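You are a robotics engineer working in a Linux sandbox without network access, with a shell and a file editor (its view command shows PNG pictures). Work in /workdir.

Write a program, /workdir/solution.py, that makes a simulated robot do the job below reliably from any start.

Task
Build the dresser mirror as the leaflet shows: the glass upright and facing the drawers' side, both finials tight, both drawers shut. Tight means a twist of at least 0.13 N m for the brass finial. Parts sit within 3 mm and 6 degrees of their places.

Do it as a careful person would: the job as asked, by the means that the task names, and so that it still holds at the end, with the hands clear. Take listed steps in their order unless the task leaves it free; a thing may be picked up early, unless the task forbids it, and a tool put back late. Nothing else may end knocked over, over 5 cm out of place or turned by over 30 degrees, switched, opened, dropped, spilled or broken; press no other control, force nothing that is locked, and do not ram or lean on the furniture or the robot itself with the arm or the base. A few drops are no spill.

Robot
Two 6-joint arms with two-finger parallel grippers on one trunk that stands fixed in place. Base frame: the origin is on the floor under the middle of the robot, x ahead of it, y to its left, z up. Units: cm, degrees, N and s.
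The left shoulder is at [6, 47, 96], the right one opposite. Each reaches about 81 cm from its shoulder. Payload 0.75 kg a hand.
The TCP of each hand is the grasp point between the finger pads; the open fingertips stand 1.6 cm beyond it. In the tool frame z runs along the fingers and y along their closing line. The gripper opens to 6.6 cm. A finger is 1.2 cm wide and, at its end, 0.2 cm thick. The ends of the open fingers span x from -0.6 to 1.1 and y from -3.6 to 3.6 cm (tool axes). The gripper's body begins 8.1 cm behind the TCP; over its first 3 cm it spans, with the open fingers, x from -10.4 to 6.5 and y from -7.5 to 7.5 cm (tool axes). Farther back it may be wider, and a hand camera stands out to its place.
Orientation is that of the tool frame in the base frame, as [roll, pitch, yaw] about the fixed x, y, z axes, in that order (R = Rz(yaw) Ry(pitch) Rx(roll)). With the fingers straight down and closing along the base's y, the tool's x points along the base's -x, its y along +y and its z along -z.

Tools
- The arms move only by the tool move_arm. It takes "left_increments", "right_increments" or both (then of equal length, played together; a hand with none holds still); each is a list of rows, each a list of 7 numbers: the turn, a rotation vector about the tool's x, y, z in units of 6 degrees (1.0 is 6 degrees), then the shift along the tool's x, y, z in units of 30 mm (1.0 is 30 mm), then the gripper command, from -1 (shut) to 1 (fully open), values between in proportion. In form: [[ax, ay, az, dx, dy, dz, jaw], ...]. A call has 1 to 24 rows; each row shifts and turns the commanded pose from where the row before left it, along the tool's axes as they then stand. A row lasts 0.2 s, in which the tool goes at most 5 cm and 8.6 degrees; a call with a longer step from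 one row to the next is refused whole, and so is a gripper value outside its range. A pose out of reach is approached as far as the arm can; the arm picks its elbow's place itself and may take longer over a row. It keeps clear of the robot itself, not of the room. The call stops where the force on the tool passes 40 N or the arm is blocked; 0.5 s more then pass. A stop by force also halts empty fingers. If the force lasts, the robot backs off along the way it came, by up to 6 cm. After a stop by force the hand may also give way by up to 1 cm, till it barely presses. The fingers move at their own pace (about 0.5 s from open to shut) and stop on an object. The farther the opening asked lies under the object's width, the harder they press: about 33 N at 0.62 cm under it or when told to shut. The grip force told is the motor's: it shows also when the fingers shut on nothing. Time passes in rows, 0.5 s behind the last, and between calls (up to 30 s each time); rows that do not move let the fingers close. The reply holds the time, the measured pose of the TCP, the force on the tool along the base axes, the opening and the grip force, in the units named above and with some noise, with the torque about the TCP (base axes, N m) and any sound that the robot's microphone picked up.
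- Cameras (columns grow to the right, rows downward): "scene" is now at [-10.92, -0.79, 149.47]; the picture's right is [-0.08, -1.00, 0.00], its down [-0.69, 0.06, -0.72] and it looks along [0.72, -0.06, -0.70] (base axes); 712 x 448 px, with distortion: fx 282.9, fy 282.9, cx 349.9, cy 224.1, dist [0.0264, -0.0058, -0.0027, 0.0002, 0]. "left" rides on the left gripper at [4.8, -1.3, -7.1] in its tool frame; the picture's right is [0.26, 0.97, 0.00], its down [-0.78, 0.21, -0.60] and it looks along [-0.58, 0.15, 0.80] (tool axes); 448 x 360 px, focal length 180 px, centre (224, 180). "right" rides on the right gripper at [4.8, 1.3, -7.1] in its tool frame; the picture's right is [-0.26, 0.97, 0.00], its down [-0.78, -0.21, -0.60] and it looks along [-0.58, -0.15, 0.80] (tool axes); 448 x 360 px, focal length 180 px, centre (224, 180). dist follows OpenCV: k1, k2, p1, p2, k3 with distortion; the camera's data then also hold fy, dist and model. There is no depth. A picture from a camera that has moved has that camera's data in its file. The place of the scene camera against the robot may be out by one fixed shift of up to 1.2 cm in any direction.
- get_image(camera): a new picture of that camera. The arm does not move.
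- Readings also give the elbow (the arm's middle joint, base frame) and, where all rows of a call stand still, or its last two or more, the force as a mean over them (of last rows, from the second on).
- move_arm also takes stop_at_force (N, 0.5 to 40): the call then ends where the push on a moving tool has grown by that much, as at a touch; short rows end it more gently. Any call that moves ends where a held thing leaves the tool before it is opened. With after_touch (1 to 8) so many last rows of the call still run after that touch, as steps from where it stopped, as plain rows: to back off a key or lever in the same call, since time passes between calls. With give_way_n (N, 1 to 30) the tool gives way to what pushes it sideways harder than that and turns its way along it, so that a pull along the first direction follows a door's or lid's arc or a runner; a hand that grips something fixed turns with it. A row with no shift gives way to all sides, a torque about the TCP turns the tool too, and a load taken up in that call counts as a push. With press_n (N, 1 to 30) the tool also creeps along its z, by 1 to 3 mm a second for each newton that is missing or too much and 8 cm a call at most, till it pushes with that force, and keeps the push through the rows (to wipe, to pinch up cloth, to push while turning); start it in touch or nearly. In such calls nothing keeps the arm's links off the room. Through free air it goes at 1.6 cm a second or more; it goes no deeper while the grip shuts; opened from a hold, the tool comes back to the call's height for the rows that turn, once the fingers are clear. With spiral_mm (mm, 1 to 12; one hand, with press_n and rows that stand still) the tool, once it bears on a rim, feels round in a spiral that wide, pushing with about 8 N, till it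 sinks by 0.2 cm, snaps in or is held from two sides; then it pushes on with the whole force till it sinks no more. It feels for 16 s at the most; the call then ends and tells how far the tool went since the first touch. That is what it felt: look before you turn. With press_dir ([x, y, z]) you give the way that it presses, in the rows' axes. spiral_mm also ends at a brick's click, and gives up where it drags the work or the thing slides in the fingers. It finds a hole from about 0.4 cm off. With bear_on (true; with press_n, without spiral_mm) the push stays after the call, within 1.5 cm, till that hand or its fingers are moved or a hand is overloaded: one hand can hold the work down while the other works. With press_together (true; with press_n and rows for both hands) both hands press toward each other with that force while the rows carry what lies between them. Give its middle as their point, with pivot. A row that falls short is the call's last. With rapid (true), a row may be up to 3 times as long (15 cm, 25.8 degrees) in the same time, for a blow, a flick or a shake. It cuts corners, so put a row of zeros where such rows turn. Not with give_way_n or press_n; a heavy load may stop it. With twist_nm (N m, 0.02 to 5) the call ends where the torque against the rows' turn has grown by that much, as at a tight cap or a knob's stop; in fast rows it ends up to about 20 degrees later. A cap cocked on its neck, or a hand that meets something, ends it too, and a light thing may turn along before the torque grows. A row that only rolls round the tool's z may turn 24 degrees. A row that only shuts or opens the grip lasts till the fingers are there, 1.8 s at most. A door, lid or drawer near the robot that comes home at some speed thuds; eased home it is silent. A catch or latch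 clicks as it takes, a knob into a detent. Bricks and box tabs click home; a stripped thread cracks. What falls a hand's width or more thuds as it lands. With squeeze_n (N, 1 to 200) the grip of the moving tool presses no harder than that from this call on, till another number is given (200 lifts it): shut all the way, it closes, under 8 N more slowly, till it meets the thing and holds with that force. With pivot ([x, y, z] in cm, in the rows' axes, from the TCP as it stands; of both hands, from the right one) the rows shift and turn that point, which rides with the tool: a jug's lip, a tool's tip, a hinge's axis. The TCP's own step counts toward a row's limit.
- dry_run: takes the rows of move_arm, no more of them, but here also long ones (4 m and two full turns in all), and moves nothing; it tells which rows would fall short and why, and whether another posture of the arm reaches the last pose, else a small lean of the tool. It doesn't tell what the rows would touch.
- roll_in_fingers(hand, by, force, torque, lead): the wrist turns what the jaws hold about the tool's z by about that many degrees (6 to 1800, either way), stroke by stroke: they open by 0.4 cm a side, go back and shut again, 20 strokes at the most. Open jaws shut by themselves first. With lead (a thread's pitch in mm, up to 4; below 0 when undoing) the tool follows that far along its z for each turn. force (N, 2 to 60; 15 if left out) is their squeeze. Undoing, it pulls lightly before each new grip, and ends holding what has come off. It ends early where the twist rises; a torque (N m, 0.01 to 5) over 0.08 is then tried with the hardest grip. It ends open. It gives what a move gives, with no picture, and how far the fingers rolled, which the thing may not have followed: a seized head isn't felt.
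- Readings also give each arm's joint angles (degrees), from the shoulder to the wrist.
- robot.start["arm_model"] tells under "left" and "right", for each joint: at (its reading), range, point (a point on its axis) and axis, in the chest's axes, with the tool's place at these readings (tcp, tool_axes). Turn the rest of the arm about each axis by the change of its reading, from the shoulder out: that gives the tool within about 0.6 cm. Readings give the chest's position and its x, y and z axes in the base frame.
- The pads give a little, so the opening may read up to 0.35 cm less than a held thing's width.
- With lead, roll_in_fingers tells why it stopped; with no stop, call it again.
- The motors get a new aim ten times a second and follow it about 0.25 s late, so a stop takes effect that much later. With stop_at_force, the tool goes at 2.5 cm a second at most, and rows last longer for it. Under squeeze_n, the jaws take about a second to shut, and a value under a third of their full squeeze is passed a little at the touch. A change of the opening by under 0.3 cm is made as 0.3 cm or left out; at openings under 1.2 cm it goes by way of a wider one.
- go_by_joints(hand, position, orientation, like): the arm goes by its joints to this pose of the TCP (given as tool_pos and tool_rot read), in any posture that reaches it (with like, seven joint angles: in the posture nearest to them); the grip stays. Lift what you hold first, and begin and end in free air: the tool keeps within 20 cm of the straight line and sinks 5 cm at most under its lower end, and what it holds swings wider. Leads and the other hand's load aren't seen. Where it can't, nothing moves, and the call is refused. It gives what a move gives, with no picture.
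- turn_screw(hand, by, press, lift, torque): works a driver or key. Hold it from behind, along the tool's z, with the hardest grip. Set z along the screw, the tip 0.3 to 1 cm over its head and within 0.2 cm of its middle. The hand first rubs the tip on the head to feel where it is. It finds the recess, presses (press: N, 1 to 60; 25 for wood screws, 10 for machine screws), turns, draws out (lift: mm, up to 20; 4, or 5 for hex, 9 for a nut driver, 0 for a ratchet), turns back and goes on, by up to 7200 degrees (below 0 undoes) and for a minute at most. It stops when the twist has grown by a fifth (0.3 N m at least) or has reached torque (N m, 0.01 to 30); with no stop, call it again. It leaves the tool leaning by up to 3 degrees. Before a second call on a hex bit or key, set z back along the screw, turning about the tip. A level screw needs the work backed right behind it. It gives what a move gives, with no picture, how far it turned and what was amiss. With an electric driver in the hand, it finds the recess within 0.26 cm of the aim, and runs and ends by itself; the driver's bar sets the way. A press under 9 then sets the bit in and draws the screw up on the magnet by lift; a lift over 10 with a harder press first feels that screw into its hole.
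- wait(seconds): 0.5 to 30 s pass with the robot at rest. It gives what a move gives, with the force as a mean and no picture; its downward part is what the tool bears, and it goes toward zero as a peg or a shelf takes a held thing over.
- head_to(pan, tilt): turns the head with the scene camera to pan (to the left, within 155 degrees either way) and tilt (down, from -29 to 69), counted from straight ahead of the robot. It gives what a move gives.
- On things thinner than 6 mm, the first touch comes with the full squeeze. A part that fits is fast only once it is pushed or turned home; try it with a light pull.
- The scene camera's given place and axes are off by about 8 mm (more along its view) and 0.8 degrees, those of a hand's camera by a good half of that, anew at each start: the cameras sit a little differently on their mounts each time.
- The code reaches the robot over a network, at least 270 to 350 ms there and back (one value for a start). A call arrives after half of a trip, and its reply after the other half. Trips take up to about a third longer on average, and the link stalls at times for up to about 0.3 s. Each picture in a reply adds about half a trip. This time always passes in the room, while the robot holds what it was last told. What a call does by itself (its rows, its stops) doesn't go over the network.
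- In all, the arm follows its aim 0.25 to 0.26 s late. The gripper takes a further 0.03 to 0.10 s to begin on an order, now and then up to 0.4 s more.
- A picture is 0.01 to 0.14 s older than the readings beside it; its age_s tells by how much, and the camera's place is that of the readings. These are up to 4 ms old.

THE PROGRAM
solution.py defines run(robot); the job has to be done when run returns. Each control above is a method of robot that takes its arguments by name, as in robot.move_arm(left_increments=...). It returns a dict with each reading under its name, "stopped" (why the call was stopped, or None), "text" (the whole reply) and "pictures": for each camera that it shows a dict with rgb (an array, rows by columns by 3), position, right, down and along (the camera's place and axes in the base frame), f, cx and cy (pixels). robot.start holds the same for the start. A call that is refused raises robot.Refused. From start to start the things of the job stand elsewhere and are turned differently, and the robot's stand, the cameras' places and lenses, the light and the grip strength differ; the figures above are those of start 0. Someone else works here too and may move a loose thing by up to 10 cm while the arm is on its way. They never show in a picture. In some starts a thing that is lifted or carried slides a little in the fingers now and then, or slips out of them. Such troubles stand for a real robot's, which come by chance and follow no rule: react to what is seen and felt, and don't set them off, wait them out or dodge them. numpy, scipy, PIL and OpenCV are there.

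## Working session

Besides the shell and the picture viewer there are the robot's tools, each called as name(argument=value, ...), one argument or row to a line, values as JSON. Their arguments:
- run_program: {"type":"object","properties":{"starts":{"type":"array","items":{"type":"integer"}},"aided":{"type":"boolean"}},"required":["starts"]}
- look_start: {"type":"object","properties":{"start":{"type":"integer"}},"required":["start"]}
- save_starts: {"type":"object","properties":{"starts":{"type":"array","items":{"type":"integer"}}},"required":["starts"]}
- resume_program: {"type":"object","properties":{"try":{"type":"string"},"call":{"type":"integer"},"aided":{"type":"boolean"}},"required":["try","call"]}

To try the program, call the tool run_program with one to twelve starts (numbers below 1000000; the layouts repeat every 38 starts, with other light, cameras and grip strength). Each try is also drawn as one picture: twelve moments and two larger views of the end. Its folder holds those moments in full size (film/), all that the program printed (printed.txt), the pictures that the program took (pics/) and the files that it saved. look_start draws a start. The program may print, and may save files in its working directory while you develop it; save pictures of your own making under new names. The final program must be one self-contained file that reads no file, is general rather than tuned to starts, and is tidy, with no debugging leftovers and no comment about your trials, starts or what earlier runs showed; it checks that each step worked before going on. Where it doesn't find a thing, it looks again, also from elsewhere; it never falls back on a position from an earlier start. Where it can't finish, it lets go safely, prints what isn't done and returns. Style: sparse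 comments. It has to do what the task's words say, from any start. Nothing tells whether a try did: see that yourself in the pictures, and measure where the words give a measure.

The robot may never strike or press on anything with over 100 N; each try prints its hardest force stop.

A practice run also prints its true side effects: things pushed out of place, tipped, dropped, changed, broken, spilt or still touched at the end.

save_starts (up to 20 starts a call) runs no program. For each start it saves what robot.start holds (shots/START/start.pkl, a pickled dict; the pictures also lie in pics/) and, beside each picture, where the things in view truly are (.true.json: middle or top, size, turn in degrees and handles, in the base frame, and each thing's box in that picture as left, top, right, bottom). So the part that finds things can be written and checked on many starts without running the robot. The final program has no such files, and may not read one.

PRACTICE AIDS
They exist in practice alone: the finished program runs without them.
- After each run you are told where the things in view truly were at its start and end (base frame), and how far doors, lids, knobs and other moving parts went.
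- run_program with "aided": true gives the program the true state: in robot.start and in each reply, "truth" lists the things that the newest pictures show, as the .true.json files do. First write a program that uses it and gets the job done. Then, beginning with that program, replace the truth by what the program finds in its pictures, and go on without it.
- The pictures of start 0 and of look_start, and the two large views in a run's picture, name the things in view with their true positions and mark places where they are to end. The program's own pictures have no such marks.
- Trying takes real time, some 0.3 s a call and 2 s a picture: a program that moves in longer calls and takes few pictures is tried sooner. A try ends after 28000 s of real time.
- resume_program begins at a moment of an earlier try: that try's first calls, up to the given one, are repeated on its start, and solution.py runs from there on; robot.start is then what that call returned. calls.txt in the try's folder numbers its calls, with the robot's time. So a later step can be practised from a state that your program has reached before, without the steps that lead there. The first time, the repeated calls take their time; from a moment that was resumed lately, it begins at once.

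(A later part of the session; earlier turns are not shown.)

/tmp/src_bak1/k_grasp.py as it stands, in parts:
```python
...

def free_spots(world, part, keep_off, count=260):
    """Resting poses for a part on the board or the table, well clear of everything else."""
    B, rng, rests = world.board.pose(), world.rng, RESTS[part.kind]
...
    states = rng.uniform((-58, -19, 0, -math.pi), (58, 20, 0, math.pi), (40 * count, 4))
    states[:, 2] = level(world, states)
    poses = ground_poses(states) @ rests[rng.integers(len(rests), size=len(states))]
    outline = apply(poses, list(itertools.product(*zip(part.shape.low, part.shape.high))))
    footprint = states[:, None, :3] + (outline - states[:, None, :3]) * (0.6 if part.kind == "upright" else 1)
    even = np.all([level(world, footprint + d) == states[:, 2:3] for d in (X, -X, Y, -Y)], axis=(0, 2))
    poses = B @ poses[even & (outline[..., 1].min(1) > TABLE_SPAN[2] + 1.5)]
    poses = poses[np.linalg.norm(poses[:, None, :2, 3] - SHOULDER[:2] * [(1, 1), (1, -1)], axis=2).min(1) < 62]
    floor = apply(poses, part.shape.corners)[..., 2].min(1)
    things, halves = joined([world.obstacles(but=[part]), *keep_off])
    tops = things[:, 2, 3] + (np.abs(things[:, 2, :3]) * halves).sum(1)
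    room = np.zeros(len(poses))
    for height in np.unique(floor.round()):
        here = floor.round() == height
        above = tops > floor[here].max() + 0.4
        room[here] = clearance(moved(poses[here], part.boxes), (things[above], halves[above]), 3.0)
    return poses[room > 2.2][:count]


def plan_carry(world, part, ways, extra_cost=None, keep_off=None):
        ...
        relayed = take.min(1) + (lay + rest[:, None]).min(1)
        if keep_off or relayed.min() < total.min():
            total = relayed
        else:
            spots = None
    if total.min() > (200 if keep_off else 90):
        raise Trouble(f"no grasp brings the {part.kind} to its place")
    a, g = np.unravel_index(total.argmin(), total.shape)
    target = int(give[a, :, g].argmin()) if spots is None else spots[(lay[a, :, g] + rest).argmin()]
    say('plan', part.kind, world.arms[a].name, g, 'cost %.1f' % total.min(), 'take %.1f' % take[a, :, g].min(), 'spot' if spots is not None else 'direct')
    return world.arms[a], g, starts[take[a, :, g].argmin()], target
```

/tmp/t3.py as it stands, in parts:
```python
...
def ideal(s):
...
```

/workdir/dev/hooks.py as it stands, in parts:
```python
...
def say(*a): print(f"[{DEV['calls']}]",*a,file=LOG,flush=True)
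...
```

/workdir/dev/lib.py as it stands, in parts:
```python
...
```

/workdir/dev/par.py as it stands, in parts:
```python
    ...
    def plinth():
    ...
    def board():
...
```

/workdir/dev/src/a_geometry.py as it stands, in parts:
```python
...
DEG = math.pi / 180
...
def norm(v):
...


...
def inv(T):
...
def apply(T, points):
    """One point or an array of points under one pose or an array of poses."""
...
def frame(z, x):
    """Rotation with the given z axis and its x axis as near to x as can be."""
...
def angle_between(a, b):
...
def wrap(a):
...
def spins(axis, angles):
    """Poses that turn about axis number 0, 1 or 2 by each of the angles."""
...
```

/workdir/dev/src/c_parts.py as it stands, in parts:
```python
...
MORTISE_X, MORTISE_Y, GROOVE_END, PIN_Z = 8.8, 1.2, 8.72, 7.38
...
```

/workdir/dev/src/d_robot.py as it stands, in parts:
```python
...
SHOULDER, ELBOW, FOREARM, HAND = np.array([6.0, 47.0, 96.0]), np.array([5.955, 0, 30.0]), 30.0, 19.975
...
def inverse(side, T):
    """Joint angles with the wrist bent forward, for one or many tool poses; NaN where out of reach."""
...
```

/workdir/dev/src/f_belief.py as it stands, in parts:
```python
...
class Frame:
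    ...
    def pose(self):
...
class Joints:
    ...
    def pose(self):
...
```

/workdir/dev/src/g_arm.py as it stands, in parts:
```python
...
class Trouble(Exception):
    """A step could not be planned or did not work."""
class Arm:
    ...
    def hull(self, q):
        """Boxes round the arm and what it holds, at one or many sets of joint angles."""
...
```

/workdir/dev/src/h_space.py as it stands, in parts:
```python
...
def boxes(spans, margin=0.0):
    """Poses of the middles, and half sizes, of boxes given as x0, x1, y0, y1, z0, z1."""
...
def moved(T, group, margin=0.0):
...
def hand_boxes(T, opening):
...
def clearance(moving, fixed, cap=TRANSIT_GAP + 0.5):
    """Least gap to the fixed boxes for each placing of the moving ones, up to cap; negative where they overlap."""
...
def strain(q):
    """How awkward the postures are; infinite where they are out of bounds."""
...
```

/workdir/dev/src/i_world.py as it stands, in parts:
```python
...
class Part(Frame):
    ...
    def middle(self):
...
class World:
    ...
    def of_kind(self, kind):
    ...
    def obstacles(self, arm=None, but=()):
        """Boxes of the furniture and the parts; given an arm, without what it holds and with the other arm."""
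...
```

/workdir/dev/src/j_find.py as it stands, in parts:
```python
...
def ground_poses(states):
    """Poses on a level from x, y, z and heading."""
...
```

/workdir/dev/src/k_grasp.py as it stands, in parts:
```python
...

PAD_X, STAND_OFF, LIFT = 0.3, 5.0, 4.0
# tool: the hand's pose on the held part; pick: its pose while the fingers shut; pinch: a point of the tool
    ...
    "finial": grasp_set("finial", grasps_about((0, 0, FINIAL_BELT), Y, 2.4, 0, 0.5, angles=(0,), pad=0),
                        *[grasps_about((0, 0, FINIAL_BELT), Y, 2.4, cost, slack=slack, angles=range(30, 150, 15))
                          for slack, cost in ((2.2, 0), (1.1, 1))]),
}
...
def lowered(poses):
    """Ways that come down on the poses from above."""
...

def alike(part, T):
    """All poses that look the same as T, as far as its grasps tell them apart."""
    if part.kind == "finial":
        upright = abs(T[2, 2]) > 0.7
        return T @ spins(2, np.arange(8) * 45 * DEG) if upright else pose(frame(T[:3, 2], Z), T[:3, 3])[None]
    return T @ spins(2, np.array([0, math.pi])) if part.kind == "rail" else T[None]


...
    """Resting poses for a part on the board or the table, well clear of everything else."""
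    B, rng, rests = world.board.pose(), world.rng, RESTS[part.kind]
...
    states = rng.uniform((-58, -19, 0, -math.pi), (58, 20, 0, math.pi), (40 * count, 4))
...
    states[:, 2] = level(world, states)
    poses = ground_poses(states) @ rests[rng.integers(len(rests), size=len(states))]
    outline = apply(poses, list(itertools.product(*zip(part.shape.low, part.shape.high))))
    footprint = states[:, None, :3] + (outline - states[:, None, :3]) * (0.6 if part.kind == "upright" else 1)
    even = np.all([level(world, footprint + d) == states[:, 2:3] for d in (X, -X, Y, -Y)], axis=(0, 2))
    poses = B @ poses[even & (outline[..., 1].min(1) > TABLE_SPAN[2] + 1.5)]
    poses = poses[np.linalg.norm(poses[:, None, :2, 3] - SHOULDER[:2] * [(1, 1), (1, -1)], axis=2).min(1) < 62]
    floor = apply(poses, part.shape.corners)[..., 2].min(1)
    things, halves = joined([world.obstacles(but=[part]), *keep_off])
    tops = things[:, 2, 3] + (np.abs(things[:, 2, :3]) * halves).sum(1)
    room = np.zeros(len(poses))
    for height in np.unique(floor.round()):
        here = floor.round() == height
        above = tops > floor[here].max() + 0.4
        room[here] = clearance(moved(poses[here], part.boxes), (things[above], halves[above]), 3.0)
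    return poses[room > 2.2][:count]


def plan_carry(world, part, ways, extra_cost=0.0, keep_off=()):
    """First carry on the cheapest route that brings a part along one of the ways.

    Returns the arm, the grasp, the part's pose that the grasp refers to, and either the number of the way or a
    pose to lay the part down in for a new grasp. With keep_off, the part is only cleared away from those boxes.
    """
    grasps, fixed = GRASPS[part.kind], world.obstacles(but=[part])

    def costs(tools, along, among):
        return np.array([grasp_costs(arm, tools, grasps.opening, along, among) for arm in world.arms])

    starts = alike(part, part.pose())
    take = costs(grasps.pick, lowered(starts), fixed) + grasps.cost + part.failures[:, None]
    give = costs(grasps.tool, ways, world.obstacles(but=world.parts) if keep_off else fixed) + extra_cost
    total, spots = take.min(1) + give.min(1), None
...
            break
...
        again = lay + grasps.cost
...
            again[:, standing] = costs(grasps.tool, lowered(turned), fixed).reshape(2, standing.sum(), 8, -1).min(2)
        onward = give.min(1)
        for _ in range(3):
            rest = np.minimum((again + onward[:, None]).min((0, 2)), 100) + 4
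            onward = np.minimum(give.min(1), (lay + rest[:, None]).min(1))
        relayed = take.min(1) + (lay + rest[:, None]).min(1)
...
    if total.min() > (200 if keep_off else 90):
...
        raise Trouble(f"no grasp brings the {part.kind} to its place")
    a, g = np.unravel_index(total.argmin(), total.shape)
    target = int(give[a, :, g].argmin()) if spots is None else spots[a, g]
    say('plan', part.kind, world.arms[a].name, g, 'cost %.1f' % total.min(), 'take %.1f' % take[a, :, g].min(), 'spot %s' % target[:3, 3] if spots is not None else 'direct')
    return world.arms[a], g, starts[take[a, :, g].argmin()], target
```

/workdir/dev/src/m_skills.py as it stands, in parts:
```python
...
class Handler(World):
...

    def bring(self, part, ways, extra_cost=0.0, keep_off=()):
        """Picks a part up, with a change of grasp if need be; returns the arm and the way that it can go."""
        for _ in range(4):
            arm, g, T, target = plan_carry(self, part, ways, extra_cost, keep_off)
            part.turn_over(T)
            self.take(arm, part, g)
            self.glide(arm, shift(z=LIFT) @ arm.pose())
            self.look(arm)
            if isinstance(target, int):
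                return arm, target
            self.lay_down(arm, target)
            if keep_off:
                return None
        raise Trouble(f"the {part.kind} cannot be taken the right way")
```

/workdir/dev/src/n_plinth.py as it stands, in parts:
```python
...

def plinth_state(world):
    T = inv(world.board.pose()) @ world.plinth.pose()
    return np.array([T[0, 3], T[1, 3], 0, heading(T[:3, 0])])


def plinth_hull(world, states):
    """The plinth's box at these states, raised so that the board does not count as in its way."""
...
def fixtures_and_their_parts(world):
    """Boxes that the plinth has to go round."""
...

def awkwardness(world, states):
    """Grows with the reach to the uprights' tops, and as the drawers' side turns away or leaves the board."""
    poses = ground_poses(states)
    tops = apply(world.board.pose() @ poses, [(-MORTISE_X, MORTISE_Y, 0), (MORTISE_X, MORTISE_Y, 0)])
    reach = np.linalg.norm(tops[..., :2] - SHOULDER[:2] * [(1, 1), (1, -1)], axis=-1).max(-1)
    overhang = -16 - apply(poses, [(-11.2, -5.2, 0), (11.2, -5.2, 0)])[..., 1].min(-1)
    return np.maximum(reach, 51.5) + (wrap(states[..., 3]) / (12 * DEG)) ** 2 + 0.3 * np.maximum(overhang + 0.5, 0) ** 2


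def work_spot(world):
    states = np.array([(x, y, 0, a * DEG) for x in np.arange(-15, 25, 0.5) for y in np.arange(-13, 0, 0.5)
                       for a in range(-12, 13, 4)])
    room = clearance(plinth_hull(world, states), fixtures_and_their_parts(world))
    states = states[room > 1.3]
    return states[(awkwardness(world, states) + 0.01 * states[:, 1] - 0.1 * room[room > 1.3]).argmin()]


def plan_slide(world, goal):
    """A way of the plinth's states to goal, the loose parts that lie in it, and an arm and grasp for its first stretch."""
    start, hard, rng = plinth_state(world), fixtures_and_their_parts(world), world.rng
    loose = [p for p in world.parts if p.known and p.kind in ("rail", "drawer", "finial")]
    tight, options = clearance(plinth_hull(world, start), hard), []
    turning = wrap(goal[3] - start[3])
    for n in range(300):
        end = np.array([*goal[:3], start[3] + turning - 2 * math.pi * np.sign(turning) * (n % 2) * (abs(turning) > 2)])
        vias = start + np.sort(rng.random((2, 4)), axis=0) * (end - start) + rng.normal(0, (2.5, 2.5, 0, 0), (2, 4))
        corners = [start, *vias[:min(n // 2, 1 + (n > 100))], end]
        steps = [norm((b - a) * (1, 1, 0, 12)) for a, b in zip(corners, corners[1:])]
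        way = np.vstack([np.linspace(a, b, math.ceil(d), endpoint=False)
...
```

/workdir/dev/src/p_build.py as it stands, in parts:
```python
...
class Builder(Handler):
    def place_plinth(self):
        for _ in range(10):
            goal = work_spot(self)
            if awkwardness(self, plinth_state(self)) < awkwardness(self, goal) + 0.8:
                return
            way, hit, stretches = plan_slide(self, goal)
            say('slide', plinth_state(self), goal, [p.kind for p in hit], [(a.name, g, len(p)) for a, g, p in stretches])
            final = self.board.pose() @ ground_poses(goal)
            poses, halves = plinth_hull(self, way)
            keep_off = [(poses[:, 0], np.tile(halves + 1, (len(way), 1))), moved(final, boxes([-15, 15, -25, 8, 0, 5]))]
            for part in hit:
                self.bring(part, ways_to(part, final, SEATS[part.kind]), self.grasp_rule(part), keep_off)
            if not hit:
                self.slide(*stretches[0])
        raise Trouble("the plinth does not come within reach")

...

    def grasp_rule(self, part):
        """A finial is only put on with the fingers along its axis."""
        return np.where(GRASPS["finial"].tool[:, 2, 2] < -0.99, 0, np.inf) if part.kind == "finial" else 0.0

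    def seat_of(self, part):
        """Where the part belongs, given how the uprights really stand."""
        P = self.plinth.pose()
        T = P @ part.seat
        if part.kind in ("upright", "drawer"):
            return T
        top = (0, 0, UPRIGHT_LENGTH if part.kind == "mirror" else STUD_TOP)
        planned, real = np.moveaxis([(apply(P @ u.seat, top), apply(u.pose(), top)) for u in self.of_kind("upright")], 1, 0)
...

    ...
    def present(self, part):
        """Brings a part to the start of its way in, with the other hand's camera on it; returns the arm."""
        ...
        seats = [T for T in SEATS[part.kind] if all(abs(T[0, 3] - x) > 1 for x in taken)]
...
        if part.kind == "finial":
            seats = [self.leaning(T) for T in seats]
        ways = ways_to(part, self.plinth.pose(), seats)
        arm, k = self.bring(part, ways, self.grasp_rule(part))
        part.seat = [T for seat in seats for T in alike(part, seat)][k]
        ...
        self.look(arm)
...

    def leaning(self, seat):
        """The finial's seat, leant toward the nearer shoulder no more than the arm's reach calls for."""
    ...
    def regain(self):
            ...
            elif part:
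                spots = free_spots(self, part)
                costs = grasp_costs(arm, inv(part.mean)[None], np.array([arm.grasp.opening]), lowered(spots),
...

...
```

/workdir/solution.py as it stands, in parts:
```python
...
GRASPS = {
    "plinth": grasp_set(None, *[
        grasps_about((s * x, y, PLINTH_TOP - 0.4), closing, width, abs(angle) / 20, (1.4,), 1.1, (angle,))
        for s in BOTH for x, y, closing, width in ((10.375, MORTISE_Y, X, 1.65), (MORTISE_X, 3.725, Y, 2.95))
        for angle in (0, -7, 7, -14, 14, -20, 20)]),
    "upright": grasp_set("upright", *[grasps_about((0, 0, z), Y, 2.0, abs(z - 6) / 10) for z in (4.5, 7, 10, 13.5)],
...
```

```bash
cd /workdir/dev; python3 - <<'E'
def sub(f,a,b):
    s=open(f).read(); assert s.count(a)==1,(f,a,s.count(a)); open(f,'w').write(s.replace(a,b))
sub('src/k_grasp.py','''    rests = rests[{"mirror": [1, 2], "rail": [0], "finial": [0, 1, 1], "drawer": [0], "upright": [0, 1, 2, 3]}[part.kind]]
    states = rng.uniform((-58, -19, 0, -math.pi), (58, 20, 0, math.pi), (40 * count, 4))
''','''    rests = rests[[(rests[:, 2, :3] @ part.pose()[2, :3]).argmax(), int(part.kind == "finial")]]
    states = rng.uniform((-58, -19, 0, -math.pi), (58, 20, 0, math.pi), (40 * count, 4))
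    states[::2, :2] = apply(inv(B), rng.uniform((30, -22, 0), (54, 22, 0), (20 * count, 3)))[:, :2]
''')
sub('src/k_grasp.py','def free_spots(world, part, keep_off, count=260):','def free_spots(world, part, keep_off=(), count=300):')
sub('src/k_grasp.py','''    if keep_off or total.min() > 6:
        spots = free_spots(world, part, keep_off)
''','''    for count, good_enough in ((300, 6), (1200, 14)):
        if total.min() < good_enough and (spots is not None or not keep_off):
            break
        places = free_spots(world, part, keep_off, count)
''')
s=open('src/k_grasp.py').read()
i=s.index('        lay = costs(grasps.tool, lowered(spots)'); j=s.index("    if total.min() > (200")
s=s[:i]+'''        lay = costs(grasps.tool, lowered(places), fixed)
        again = lay + grasps.cost
        standing = (places[:, 2, 2] > 0.7) & (part.kind == "finial")
        if standing.any():
            turned = np.concatenate([alike(part, T) for T in places[standing]])
            again[:, standing] = costs(grasps.tool, lowered(turned), fixed).reshape(2, standing.sum(), 8, -1).min(2)
        onward = give.min(1)
        for _ in range(3):
            rest = np.minimum((again + onward[:, None]).min((0, 2)), 100) + 4
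            onward = np.minimum(give.min(1), (lay + rest[:, None]).min(1))
        relayed = take.min(1) + (lay + rest[:, None]).min(1)
        if keep_off and spots is None or relayed.min() < total.min():
            total, spots = relayed, places[(lay + rest[:, None]).argmin(1)]
'''+s[j:]
s=s.replace("spots[(lay[a, :, g] + rest).argmin()]","spots[a, g]")
s=s.replace('''        raise Trouble(f"no grasp brings''','''        say('noplan', part.kind, part.middle(), 'take %.1f give %.1f' % (take.min(), give.min()))
        raise Trouble(f"no grasp brings''')
open('src/k_grasp.py','w').write(s)
sub('src/p_build.py','''        if part.kind == "finial":
            seats = [self''','''        if part.kind == "upright" and part.attempts < 3:
            seats = seats[-1:]
        if part.kind == "finial":
            seats = [self''')
sub('src/p_build.py','free_spots(self, part, [])','free_spots(self, part)')
E
cat > /tmp/t6.py <<'E'
import sys,re; sys.path.insert(0,'/tmp')
from t3 import *
import t3
out=[]
t3.say=lambda *a: out.append(' '.join(map(str,a[1:]))) if a[0] in('plan','noplan') else None
class Done(Exception): pass
class Fake(Builder):
    def take(s,arm,part,g,stand_off=5): s.now=part
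    def glide(s,*a,**k): pass
    def look(s,*a): pass
    def lay_down(s,arm,T): s.now.mean=inv(s.board.pose())@T
    def slide(s,arm,g,poses): s.plinth.mean=inv(s.board.pose())@poses[-1]; out.append('SLIDE '+arm.name[0])
    def go_to_pose(s,*a): raise Done
    def tool_at(s,*a): return None
for s in map(int,sys.argv[1:]):
    w=ideal(s); w.__class__=Fake; t0=time.time(); del out[:]
    try: w.place_plinth()
    except Trouble as e: print(s,'PLINTH',e,out); continue
    for kind in ("upright", "mirror", "rail", "finial", "drawer"):
        for n in range(5):
            left=[p for p in w.of_kind(kind) if p.known and not p.fitted]
            if not left: break
            part=min(left,key=lambda p:(p.attempts,p.middle()[0])); part.attempts+=1
            try: w.present(part)
            except Trouble as e: out.append('FAIL')
            except Done:
                part.parent=w.plinth; part.mean=part.seat; part.fitted=True
                if kind=='finial': out[-1]+=' lean%.0f'%(angle_between(part.seat[:3,2],Z)/DEG)
    print(s,'OK' if all(p.fitted for p in w.parts[1:] if p.known) else 'BAD',' | '.join(re.sub(r'spot.*','>',o).replace('cost ','').replace('take ','t').replace(' direct','').replace('upright','up').replace('left','L').replace('right ','R ') for o in out),'%.0fs'%(time.time()-t0),flush=True)
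E
cat > /tmp/all6.sh <<'E'
export OMP_NUM_THREADS=1; (python3 /tmp/t6.py $(seq 0 2 37) > /tmp/a.txt 2>&1 &  python3 /tmp/t6.py $(seq 1 2 37) > /tmp/b.txt 2>&1; wait); sort -n /tmp/a.txt /tmp/b.txt | grep -v ^import | sed 's/finial/fi/g;s/drawer/dr/g;s/mirror/mi/g' > /tmp/c.txt
E
sh /tmp/all6.sh; python3 - <<'E'
import re
for l in open('/tmp/c.txt'):
    l=re.sub(r' ([LR]) \d+ ([\d.]+) t[\d.]+',lambda m:m[1]+str(round(float(m[2]))),l.strip()).replace(' | ',' ').replace(' >','>').replace('SLIDE ','S'); print(l[:250])
E
```

```text
0 OK fiL6> fiR12> Sl Sr upL7> upR1 upL1 miR2 railR0 fiR6> fiR2 lean0 fiL1 lean0 drR2 drL2 6s
1 OK drR5> Sl upL7> upR1 upL1 miR0 railR0 fiR10> fiR5> fiR0 lean0 fiR13> fiL6> fiL0 lean0 drR2 drL2 12s
2 OK drL5> Sl upL7> upR1 upL1 miR0 railR0 fiR10> fiR5> fiR0 lean0 fiR18> fiR11> fiL4> fiL0 lean0 drL2 drL4 13s
3 BAD fiR8> Sl Sr upL7> upR1 upL1 miR2 railR0 fiR2 lean0 fi [ 47.5 -22.2  76.1] t0.6 give 0.8 FAIL fi [ 47.5 -22.2  76.1] t0.6 give 0.8 FAIL fi [ 47.5 -22.2  76.1] t0.6 give 0.8 FAIL fi [ 47.5 -22.2  76.1] t0.6 give 0.8 FAIL drR2 drL3 24s
4 PLINTH no grasp brings the fi to its place ['dr left 0 cost 5.3 take 0.7 spot [51.58 51.2  74.  ]', 'fi [ 42.6 -10.2  76.1] take inf give 0.0']
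5 BAD drL5> fiL6> Sl upL7> upR1 upL1 miR2 railR1 fiR11> fiR6> fiR1 lean0 fiL1 lean0 drL2 dr [62.  32.5 76.7] t0.7 give 1.4 FAIL drL20> dr [43.51 67.53 75.8 ] t0.7 give 1.4 FAIL dr [43.51 67.53 75.8 ] t0.7 give 1.4 FAIL dr [43.51 67.53 75.8 ] t0.7 giv
6 BAD drR5> fiR5> Sl upL7> upR1 upL1 miR0 railR0 fiR0 lean0 fi [ 57.1 -28.4  76.1] t0.6 give 0.2 FAIL fi [ 57.1 -28.4  76.1] t0.6 give 0.2 FAIL fi [ 57.1 -28.4  76.1] t0.6 give 0.2 FAIL fi [ 57.1 -28.4  76.1] t0.6 give 0.2 FAIL drR2 drL7> drL3 26s
7 OK drR5> fiR10> fiL7> Sl upL7> upR1 upL1 miR1 railR0 fiL0 lean0 fiR5> fiR0 lean0 drR2 drL7> drL2 8s
8 BAD drR5> Sl upL7> upR1 upL1 miR1 railR0 fiR7> fiR1 lean0 fi [ 52.3 -13.9  76.1] t0.7 give 0.6 FAIL fi [ 52.3 -13.9  76.1] t0.7 give 0.6 FAIL fi [ 52.3 -13.9  76.1] t0.7 give 0.6 FAIL fi [ 52.3 -13.9  76.1] t0.7 give 0.6 FAIL drR2 drL7> drL2 26s
9 BAD drR5> Sl upL7> upR1 upL1 miR2 railR3 fiR6> fiR1 lean0 fi [ 48.4 -28.5  76.1] t0.6 give 1.1 FAIL fi [ 48.4 -28.5  76.1] t0.6 give 1.1 FAIL fi [ 48.4 -28.5  76.1] t0.6 give 1.1 FAIL fi [ 48.4 -28.5  76.1] t0.6 give 1.1 FAIL drR2 drL7> drL2 25s
10 PLINTH no grasp brings the fi to its place ['dr right 0 cost 5.3 take 0.7 spot [ 59.76 -41.98  74.  ]', 'fi [40.  10.9 76.1] take inf give 0.3']
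11 BAD drR5> fiL10> Sl upL7> upR1 upL1 miR0 railR0 fiR5> fiR0 lean0 fiL5> fiL0 lean0 drR2 dr [53.8 25.5 76.7] t0.7 give inf FAIL dr [53.8 25.5 76.7] t0.7 give inf FAIL dr [53.8 25.5 76.7] t0.7 give inf FAIL dr [53.8 25.5 76.7] t0.7 give inf FAIL 26s
12 OK drR5> Sl upL7> upR1 upL1 miR0 railR0 fiR7> fiR0 lean0 fiR12> fiL4> fiL0 lean0 drR2 drL2 12s
13 BAD Sr upL7> upR1 upL2 miR1 railR0 fiR10> fiR5> fiR0 lean0 fi [ 40.4 -33.5  76.1] t0.6 give 1.4 FAIL fi [ 40.4 -33.5  76.1] t0.6 give 1.4 FAIL fi [ 40.4 -33.5  76.1] t0.6 give 1.4 FAIL fi [ 40.4 -33.5  76.1] t0.6 give 1.4 FAIL drR2 dr [63.7 21.6 7
14 OK fiL6> Sl upL7> upR1 upL1 miR0 railR0 fiR7> fiR0 lean0 fiL0 lean0 drR2 drL2 4s
15 OK railR4> fiL105> Sl upL7> upR1 upL3 miR3 railR0 fiR12> fiR6> fiR2 lean6 fiL6> fiL1 lean7 drR2 drL7> drL2 11s
16 OK railL4> drR5> Sl upL7> upR1 upL2 miR0 railL0 fiR10> fiR5> fiR0 lean0 fiR12> fiL7> fiL0 lean0 drL2 drR2 12s
17 OK drR5> Sl upL7> upR1 upL1 miR2 railR0 fiL9> fiL0 lean0 fiR7> fiR2 lean0 drR2 drL3 5s
18 BAD drR5> fiR11> Sl upL7> upR1 upL1 miR1 railR0 fiR6> fiR1 lean0 fi [ 42.02 -50.1   75.2 ] t0.6 give 0.5 FAIL fi [ 42.02 -50.1   75.2 ] t0.6 give 0.5 FAIL fi [ 42.02 -50.1   75.2 ] t0.6 give 0.5 FAIL fi [ 42.02 -50.1   75.2 ] t0.6 give 0.5 FAIL dr
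19 BAD fiR10> Sr upL7> upR1 upL1 miR0 railR0 fiR5> fiR0 lean0 fiR10> fiL4> fiL0 lean0 dr [ 33.4 -15.5  76.7] t0.7 give inf FAIL dr [49.6 21.3 76.7] t0.7 give inf FAIL dr [ 33.4 -15.5  76.7] t0.7 give inf FAIL dr [49.6 21.3 76.7] t0.7 give inf FAIL dr
20 BAD drL5> fiR105> Sl upL7> upR1 upL1 miR2 railR0 fiR12> fiR6> fiR2 lean2 fi [ 54.19 -32.65  75.2 ] t0.6 give 0.0 FAIL fi [ 54.19 -32.65  75.2 ] t0.6 give 0.0 FAIL fi [ 54.19 -32.65  75.2 ] t0.6 give 0.0 FAIL fi [ 54.19 -32.65  75.2 ] t0.6 give 0.0
21 BAD drL5> fiR5> Sr upL7> upR1 upL2 miR0 railR0 fiR7> fiR0 lean0 fiR9> fiL5> fiL1 lean0 dr [53.2 19.7 76.7] t0.7 give inf FAIL dr [57.73 42.9  75.8 ] t0.7 give inf FAIL dr [53.2 19.7 76.7] t0.7 give inf FAIL dr [57.73 42.9  75.8 ] t0.7 give inf FAI
22 BAD drR105> fiR5> Sr upL7> upR1 upL1 miR0 railR0 fiR0 lean0 fiR12> fiL6> fiL0 lean0 dr [ 48.45 -49.96  75.8 ] t0.7 give inf FAIL dr [54.2 25.3 76.7] t0.7 give inf FAIL dr [ 48.45 -49.96  75.8 ] t0.7 give inf FAIL dr [54.2 25.3 76.7] t0.7 give inf 
23 BAD fiL11> Sl upL3 upL1 miR0 railR0 fiR5> fiR0 lean0 fiL5> fiL0 lean0 dr [ 32.8 -13.5  76.7] t0.7 give inf FAIL dr [53.2 31.1 76.7] t0.7 give inf FAIL dr [ 32.8 -13.5  76.7] t0.7 give inf FAIL dr [53.2 31.1 76.7] t0.7 give inf FAIL dr [ 32.8 -13.5
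24 BAD drR5> fiL6> Sl upL7> upR1 upL1 miR0 railR0 fiR10> fiR5> fiR0 lean0 fiL0 lean0 dr [ 52.   -55.09  75.8 ] t0.7 give inf FAIL dr [56.  26.5 76.7] t0.7 give inf FAIL dr [ 52.   -55.09  75.8 ] t0.7 give inf FAIL dr [56.  26.5 76.7] t0.7 give inf FA
25 OK railL4> drR5> Sl upL7> upR1 upL1 miR1 railL0 fiR5> fiR0 lean0 drL6> drL2 drR4 5s
26 OK drR5> fiR11> fiL7> Sl upL7> upR1 upL1 miR1 railR0 fiL1 lean0 fiR6> fiR1 lean0 drR2 drL4 6s
27 OK drR5> fiR10> Sr upL7> upR1 upL1 miR0 railR0 fiR10> fiR5> fiR0 lean0 fi [ 44.78 -36.08  76.1 ] t0.6 give 0.1 FAIL fi [ 44.78 -36.08  76.1 ] t0.6 give 0.1 FAIL fiR12> fiL6> fiL0 lean0 drR2 drL3 21s
28 OK drR5> fiR10> fiR11> Sl upL7> upR1 upL1 miR0 railR0 fiR5> fiR0 lean0 fiR12> fiL8> fiL0 lean0 drR2 drL2 13s
29 OK fiR10> fiR10> Sr upL7> upR1 upL1 miR0 railR0 fiR10> fiR5> fiR0 lean0 fi [ 45.03 -19.15  76.1 ] t0.6 give 0.0 FAIL fiR10> fiL4> fiL0 lean0 drR2 drL2 17s
30 BAD drL6> Sl upL3 upL1 miR0 railR0 fiR11> fiR5> fiR0 lean0 fiR14> fiR10> fiL4> fiL0 lean0 dr [48.74 59.83 75.8 ] t0.7 give inf FAIL dr [49.6 32.  76.7] t0.7 give inf FAIL dr [48.74 59.83 75.8 ] t0.7 give inf FAIL dr [49.6 32.  76.7] t0.7 give inf 
31 BAD railR4> drL5> Sl upL7> upR1 upL1 miR0 railR0 fiR5> fiR0 lean0 fi [51.   0.8 76.1] tinf give 0.0 FAIL fi [51.   0.8 76.1] tinf give 0.0 FAIL fi [51.   0.8 76.1] tinf give 0.0 FAIL fi [51.   0.8 76.1] tinf give 0.0 FAIL dr [54.91 43.7  76.7 ] t0
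32 BAD railR4> drL5> Sl upL7> upR1 upL7> upL2 miR2 railR0 fiR6> fiR1 lean0 fi [ 45.6 -22.1  76.1] t0.6 give 0.4 FAIL fi [ 45.6 -22.1  76.1] t0.6 give 0.4 FAIL fi [ 45.6 -22.1  76.1] t0.6 give 0.4 FAIL fi [ 45.6 -22.1  76.1] t0.6 give 0.4 FAIL drL2 dr
33 OK drL5> fiL6> Sl upL7> upR1 upL1 miR0 railR0 fiR5> fiR0 lean0 fiL0 lean0 drL2 drL2 5s
34 BAD drL5> fiL10> Sl upL7> upR1 upL1 miR1 railR0 fi [ 31.3 -14.8  76.1] tinf give 0.0 FAIL fiL5> fiL0 lean0 fi [ 31.3 -14.8  76.1] tinf give 0.1 FAIL fi [ 31.3 -14.8  76.1] tinf give 0.1 FAIL fi [ 31.3 -14.8  76.1] tinf give 0.1 FAIL drL2 22s
35 BAD drL105> fiR10> Sr upL7> upR1 upL2 miR0 railR0 fiR6> fiR0 lean0 fiR11> fiL5> fiL0 lean0 dr [48.8 13.8 76.7] t0.7 give inf FAIL dr [52.73 42.9  75.8 ] t0.7 give inf FAIL dr [48.8 13.8 76.7] t0.7 give inf FAIL dr [52.73 42.9  75.8 ] t0.7 give inf
36 OK drL5> fiR5> Sl upL7> upR1 upL1 miR0 railR0 fiR5> fiR0 lean0 fiR10> fiL5> fiL0 lean0 drL2 drL2 15s
37 BAD drR5> Sl upL7> upR1 upL1 miR1 railR0 fiR10> fiR5> fiR0 lean0 fi [ 41.8 -17.   76.1] t0.7 give 0.3 FAIL fi [ 41.8 -17.   76.1] t0.7 give 0.3 FAIL fi [ 41.8 -17.   76.1] t0.7 give 0.3 FAIL fi [ 41.8 -17.   76.1] t0.7 give 0.3 FAIL drR2 drL2 25s
```

```bash
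cd /workdir/dev; cat > /tmp/t7.py <<'E'
import sys,re; sys.path.insert(0,'/tmp')
from t3 import *
for s in (4,10,34):
    w=ideal(s)
    for part in w.of_kind('finial'):
        if not part.known: continue
        G=GRASPS['finial']; T=alike(part,part.pose())[0]@G.tool; down=T[:,2,2]<-.6
        print(s,part.middle(),part.pose()[:3,2],[(p.kind,round(float(clearance(part.hull(),p.hull(),5)),1)) for p in w.parts if p is not part and p.known and clearance(part.hull(),p.hull(),5)<4])
        print('   room',np.round(clearance(hand_boxes(T,G.opening),w.obstacles(but=[part])),1)[down]); print('   strain',np.min([strain(inverse(a.side,T)) for a in w.arms],0)[down])
for s in (11,19,21,22,23,24,30,35,13,1):
    w=ideal(s); g=work_spot(w); P=w.board.pose()@ground_poses(g); print(s,w.board.pose()[:2,3],g,P[:2,3],awkwardness(w,g),awkwardness(w,plinth_state(w)))
E
OMP_NUM_THREADS=1 python3 /tmp/t7.py
```

```text
import 0.4782595634460449 {'plinth': 56, 'upright': 266, 'mirror': 460, 'rail': 104, 'drawer': 87, 'finial': 34}
4 [ 31.4 -30.6  76.1] [-1.    0.03  0.  ] []
   room [-1.3 -8.4  0.2 -6.3  0.3 -2.8  0.4  0.4  0.3  0.3  0.3  0.2 -0.7  0.2 -1.3 -8.4  0.2 -6.3  0.3 -2.8  0.4  0.4  0.3  0.3  0.3  0.2 -0.7  0.2]
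   strain [ inf 0.23 0.3  0.3  0.55 0.59 0.   0.   0.   0.13 0.   0.52 0.   0.79  inf 0.23 0.3  0.3  0.55 0.59 0.   0.   0.   0.13 0.   0.52 0.   0.79]
4 [ 42.6 -10.2  76.1] [-0.03 -1.    0.  ] [('plinth', 2.7)]
   room [-0.7 -1.3 -0.8 -0.5 -0.8 -0.8 -0.8 -0.8 -0.9 -0.8 -1.4 -1.4 -1.4 -1.5 -0.7 -1.3 -0.3 -0.3 -0.3 -0.3 -0.3 -0.3 -0.8 -0.8 -0.8 -0.8 -0.9 -1.5]
   strain [0.   0.   0.   0.   0.   0.   0.   0.   0.04 0.01  inf  inf 0.59 0.63 0.   0.   0.   0.   0.   0.   0.   0.   0.04 0.01  inf  inf 0.59 0.63]
10 [40.  10.9 76.1] [0.02 1.   0.  ] [('plinth', 2.9)]
   room [-0.9 -2.3 -1.  -1.  -0.8 -0.8 -0.7 -0.7 -0.9 -0.8 -1.6 -1.6 -3.3 -1.7 -0.4 -2.3 -0.4 -0.4 -0.5 -0.5 -0.2 -0.1 -0.9 -0.8 -1.1 -1.  -3.3 -1.1]
   strain [0.   0.   0.   0.   0.   0.   0.   0.   0.   0.   0.54 0.37 0.21 0.23 0.   0.   0.   0.   0.   0.   0.   0.   0.   0.   0.54 0.37 0.21 0.23]
10 [48.9 -8.5 76.1] [-0.34 -0.94  0.  ] [('rail', 2.1), ('drawer', 3.1)]
   room [ 0.2 -1.3  0.2  0.3  0.3  0.3  0.3  0.3  0.3  0.3 -2.4  0.2 -6.5 -1.1  0.2 -1.3  0.2  0.3  0.3  0.3  0.4  0.4  0.3  0.3 -2.4  0.2 -6.5 -1.1]
   strain [0.11 0.1  0.01 0.02 0.   0.   0.26 0.14  inf  inf  inf  inf  inf  inf 0.11 0.1  0.01 0.02 0.   0.   0.26 0.14  inf  inf  inf  inf  inf  inf]
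34 [34.3  6.3 76.1] [-0.99  0.14  0.  ] [('drawer', 1.7)]
   room [-1.1 -5.6 -0.6 -3.9  0.1 -0.3  0.4  0.3  0.3  0.3 -2.4  0.2 -3.5 -0.9 -0.8 -5.6 -0.5 -3.9  0.1 -0.3  0.4  0.3  0.3  0.3 -2.4  0.2 -3.5 -0.9]
   strain [0.   0.   0.   0.   0.   0.   0.   0.   0.   0.   0.42 0.28  inf  inf 0.   0.   0.   0.   0.   0.   0.   0.   0.   0.   0.42 0.28  inf  inf]
34 [ 31.3 -14.8  76.1] [-0.74 -0.67  0.  ] []
   room [-1.4 -4.9  0.2 -3.8  0.3 -1.   0.4  0.4  0.3  0.3  0.3  0.2 -0.7  0.2 -1.4 -4.9  0.2 -3.8  0.3 -1.   0.4  0.4  0.3  0.3  0.3  0.2 -0.7  0.2]
   strain [ inf 0.72  inf  inf 0.27 0.68 0.    inf 0.    inf 0.    inf 0.48  inf  inf 0.72  inf  inf 0.27 0.68 0.    inf 0.    inf 0.    inf 0.48  inf]
11 [46.2  6.7] [  4.5 -10.    0.    0. ] [35.98  2.73] 51.5 63.991543768875864
19 [42.6  3.3] [  0. -10.   0.   0.] [32.6   3.47] 51.5 108.33778588644802
21 [47. -5.] [ -1.  -11.5   0.    0. ] [35.5 -4. ] 52.617534394121144 63.98499824177539
22 [42.  0.] [  0. -10.   0.   0.] [32. -0.] 51.5 120.77511073165653
23 [42.  5.] [  0. -10.   0.   0.] [32.  5.] 51.5 60.39105894087303
24 [44.5  0.5] [  0. -10.   0.   0.] [34.5  0.5] 51.5 59.125121564357066
30 [42.8 10.7] [  6. -10.   0.   0.] [32.7   4.88] 51.5 117.79908160549763
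35 [42. -5.] [  0. -10.   0.   0.] [32. -5.] 51.5 60.39105894087303
13 [52. -5.] [ -1.5 -11.5   0.    0. ] [40.5 -3.5] 55.32626199522133 67.75750880898737
1 [47.  0.] [  0. -10.   0.   0.] [37. -0.] 51.5 60.7213306837062
```

```bash
cd /workdir/dev; python3 - <<'E'
def sub(f,a,b):
    s=open(f).read(); assert s.count(a)==1,(f,a,s.count(a)); open(f,'w').write(s.replace(a,b))
def between(f,a,b,new):
    s=open(f).read(); i=s.index(a); j=s.index(b,i) if b else len(s); open(f,'w').write(s[:i]+new+s[j:])
sub('src/k_grasp.py','''cost, slack=slack, angles=range(30, 150, 15))
                          for slack, cost in ((2.2, 0), (1.1, 1))]),''','''cost, depth, slack, range(30, 150, 15))
                          for cost, depth, slack in ((0, 1.1, 2.2), (1, 1.3, 1.1))]),''')
between('src/k_grasp.py','def alike','def free_spots','''def alike(part, T):
    """Poses that look the same as T, as far as the grasps tell them apart."""
    if part.kind == "finial" and abs(T[2, 2]) < 0.7:
        return pose(frame(T[:3, 2], Z), T[:3, 3]) @ spins(2, np.radians([0, -9, 9, -18, 18]))
    count = {"finial": FINIAL_HEADINGS, "rail": 2}.get(part.kind, 1)
    return T @ spins(2, np.arange(count) * 2 * math.pi / count)


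''')
sub('src/k_grasp.py','PAD_X, STAND_OFF, LIFT = 0.3, 5.0, 4.0','PAD_X, STAND_OFF, LIFT, FINIAL_HEADINGS = 0.3, 5.0, 4.0, 18')
sub('src/k_grasp.py','''        standing = (places[:, 2, 2] > 0.7) & (part.kind == "finial")
        if standing.any():
            turned = np.concatenate([alike(part, T) for T in places[standing]])
            again[:, standing] = costs(grasps.tool, lowered(turned), fixed).reshape(2, standing.sum(), 8, -1).min(2)
''','')
sub('src/k_grasp.py','''rests[[(rests[:, 2, :3] @ part.pose()[2, :3]).argmax(), int(part.kind == "finial")]]''','''rests[[(rests[:, 2, :3] @ part.pose()[2, :3]).argmax(), int(part.kind == "finial")]]''')
sub('src/k_grasp.py','def plan_carry(world, part, ways, extra_cost=0.0, keep_off=()):','def plan_carry(world, part, ways, keep_off=()):')
sub('src/k_grasp.py',' if keep_off else fixed) + extra_cost',' if keep_off else fixed)')
sub('src/m_skills.py','def bring(self, part, ways, extra_cost=0.0, keep_off=()):','def bring(self, part, ways, keep_off=()):')
sub('src/m_skills.py','plan_carry(self, part, ways, extra_cost, keep_off)','plan_carry(self, part, ways, keep_off)')
between('src/p_build.py','    def grasp_rule','    def seat_of','')
sub('src/p_build.py','SEATS[part.kind]), self.grasp_rule(part), keep_off)','SEATS[part.kind]), keep_off)')
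sub('src/p_build.py','self.bring(part, ways, self.grasp_rule(part))','self.bring(part, ways)')
sub('src/p_build.py','''        if part.kind == "finial":
            seats = [self.leaning(T) for T in seats]
''','')
sub('src/p_build.py','''boxes([-15, 15, -25, 8, 0, 5]))]
''','''boxes([-15, 15, -22, 10, 0, 5]))]
            hit += [p for p in self.parts if p.kind in SMALL and p.known and p not in hit
                    and clearance(p.hull(), moved(final, boxes([-13.5, 13.5, -19, 9, 0, 5]))) < 0.5]
''')
sub('src/n_plinth.py','p.kind in ("rail", "drawer", "finial")]','p.kind in SMALL]')
sub('src/n_plinth.py','def plinth_state','SMALL = ("rail", "drawer", "finial")\n\n\ndef plinth_state')
between('src/n_plinth.py','def awkwardness','def plan_slide','''def awkwardness(world, states):
    """Grows with the reach to the uprights, and as the drawers' side turns away, leaves the board or is too near."""
    poses = ground_poses(states)
    tops = apply(world.board.pose() @ poses, [(-MORTISE_X, MORTISE_Y, 0), (MORTISE_X, MORTISE_Y, 0)])
    reach = np.linalg.norm(tops[..., :2] - SHOULDER[:2] * [(1, 1), (1, -1)], axis=-1).max(-1)
    overhang = -16 - apply(poses, [(-11.2, -5.2, 0), (11.2, -5.2, 0)])[..., 1].min(-1)
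    return (np.maximum(reach, 51.5) + (wrap(states[..., 3]) / (12 * DEG)) ** 2 + 0.3 * np.maximum(overhang + 0.5, 0) ** 2
            + 0.8 * np.maximum(39.5 - tops[..., 0].min(-1), 0))


def work_spot(world):
    states = np.array([(x, y, 0, a * DEG) for x in np.arange(-15, 25, 0.5) for y in np.arange(-13, 2, 0.5)
                       for a in range(-12, 13, 4)])
    room = clearance(plinth_hull(world, states), fixtures_and_their_parts(world))
    states = states[room > 1.3]
    return states[(awkwardness(world, states) + 0.01 * states[:, 1] - 0.1 * room[room > 1.3]).argmin()]


''')
E
sh /tmp/all6.sh; cat > /tmp/show6.py <<'E'
import re
for l in open('/tmp/c.txt'):
    l=re.sub(r' ([LR]) \d+ ([\d.]+) t[\d.]+',lambda m:m[1]+str(round(float(m[2]))),l.strip()).replace(' | ',' ').replace(' >','>').replace('SLIDE ','S').replace(' lean0',''); print(l[:170])
E
python3 /tmp/show6.py
```

```text
0 OK fiL5> fiR6> drR5> Sl Sr upL7> upR1 upL1 miR2 railR0 fiR1 fiL0 drR2 drL2 5s
1 OK drR5> Sl upL7> upR1 upL1 miR0 railR0 fiR1 fiR2 drR2 drL2 3s
2 OK drL5> railR4> fiR6> Sl upL7> upR1 upL1 miR0 railR0 fiR1 fiR2 drL2 drL7> drL3 5s
3 OK fiL6> Sl Sr upL7> upR1 upL1 miR2 railR0 fiR1 fiL1 drR2 drL3 3s
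4 OK drL5> fiR6> Sr upL7> upR1 upL1 miR0 railR0 fiR1 fiR1 drL2 drL7> drL3 4s
5 BAD drL5> fiL5> fiR5> Sl upL7> upR1 upL1 miR2 railR1 fiL0 fiR0 drL2 dr [62.  32.5 76.7] t0.7 give 1.4 FAIL dr [62.  32.5 76.7] t0.7 give 1.4 FAIL dr [62.  32.5 76.7] t0
6 OK drR5> fiR5> Sl upL7> upR1 upL1 miR0 railR0 fiR0 fiR2 drR2 drL7> drL3 5s
7 OK railR4> drR5> fiR5> fiL6> Sl upL7> upR1 upL1 miR1 railR0 fiL1 fiR1 drR2 drL2 5s
8 OK drR5> Sl upL7> upR1 upL1 miR1 railR0 fiR1 fiR2 drR2 drL7> drL2 4s
9 OK drR5> Sl upL7> upR1 upL1 miR2 railR3 fiR1 fiR2 drR2 drL7> drL2 4s
10 OK drR5> fiL7> fiR5> Sl upL7> upR1 upL1 miR1 railR0 fiR0 fiL1 drR2 drL4 4s
11 OK drR5> fiL6> railR6> Sl upL7> upR1 upL1 miR0 railR0 fiR1 fiL1 drR2 drL2 4s
12 OK drR5> railR5> Sl upL7> upR1 upL1 miR0 railR0 fiR2 fiR2 drR2 drL2 4s
13 OK drR5> Sr upL7> upR1 upL2 miR1 railR0 fiR1 fiR1 drR2 drL7> drL2 3s
14 OK fiL6> Sl upL7> upR1 upL1 miR0 railR0 fiR1 fiL0 drR2 drL3 3s
15 OK railR4> fiL6> Sl upL7> upR1 upL2 miR3 railR0 fiR1 fiL1 drR2 drL7> drL2 3s
16 OK railL4> drR5> Sl upL7> upR1 upL2 miR0 railL0 fiR1 fiR2 drL2 drR3 4s
17 OK drR5> fiL6> Sl upL7> upR1 upL1 miR2 railR0 fiL1 fiR1 drR2 drL3 3s
18 OK drR5> fiR6> Sl upL7> upR1 upL1 miR1 railR0 fiR1 fiR2 drR2 drL7> drL2 4s
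19 OK railR5> drR5> fiR6> Sr upL7> upR1 upL1 miR0 railR0 fiR1 fiR2 drR2 drL2 4s
20 OK drL5> fiR6> Sl upL7> upR1 upL1 miR2 railR0 fiR1 fiR2 drL2 drL3 4s
21 OK drL5> fiR5> Sr upL7> upR1 upL2 miR0 railR0 fiR1 fiR0 drL2 drL14> drR7> drR2 8s
22 OK drR5> fiR6> Sr upL7> upR1 upL1 miR0 railR0 fiR0 fiR2 drR2 drL3 3s
23 OK railR5> drR5> fiL6> Sl upL7> upR1 upL1 miR0 railR0 fiR1 fiL1 drL2 drR4 4s
24 OK drR5> fiL5> Sl upL7> upR1 upL2 miR0 railR0 fiR1 fiL0 drR2 drL7> drL2 4s
25 OK railL4> drR5> fiR5> Sl upL7> upR1 upL1 miR1 railL0 fiR0 drL6> drL2 drR4 4s
26 OK drR5> fiR6> fiL5> Sl upL7> upR1 upL1 miR1 railR0 fiL0 fiR1 drR2 drL4 4s
27 OK drR5> fiR5> Sr upL7> upR1 upL1 miR0 railR0 fiR1 fiR2 drR2 drL3 3s
28 OK drR5> fiR6> fiR6> Sl upL7> upR1 upL1 miR0 railR0 fiR1 fiR2 drR2 drL2 4s
29 OK fiL6> fiR6> drR5> Sr upL7> upR1 upL1 miR0 railR0 fiR1 fiL1 drR2 drL2 4s
30 OK drL5> fiR6> railR4> Sl upL7> upR1 upL1 miR0 railR0 fiR1 fiR2 drL2 drL2 4s
31 BAD railR4> drL5> Sl upL7> upR1 upL1 miR0 railR0 fiR1 fi [51.   0.8 76.1] tinf give 0.0 FAIL fi [51.   0.8 76.1] tinf give 0.0 FAIL fi [51.   0.8 76.1] tinf give 0.0 F
32 OK railR4> drL5> Sl upL7> upR1 upL7> upL2 miR2 railR0 fiR1 fiR2 drL2 drL7> drL2 5s
33 OK drL5> fiL6> railR5> Sl upL7> upR1 upL1 miR0 railR0 fiR1 fiL0 drL2 drL2 4s
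34 OK railR5> fiL6> drL5> Sl upL7> upR1 upL1 miR1 railR0 fiR1 fiL1 drL2 4s
35 OK drL5> fiR6> Sr upL7> upR1 upL2 miR0 railR0 fiR1 fiR2 drL2 drL14> drR7> drR2 8s
36 OK drL5> fiR5> Sl upL7> upR1 upL1 miR0 railR0 fiR1 fiR1 drL2 drL7> drL2 5s
37 OK drR5> Sl upL7> upR1 upL1 miR1 railR0 fiR1 fiR1 drR2 drL2 3s
```

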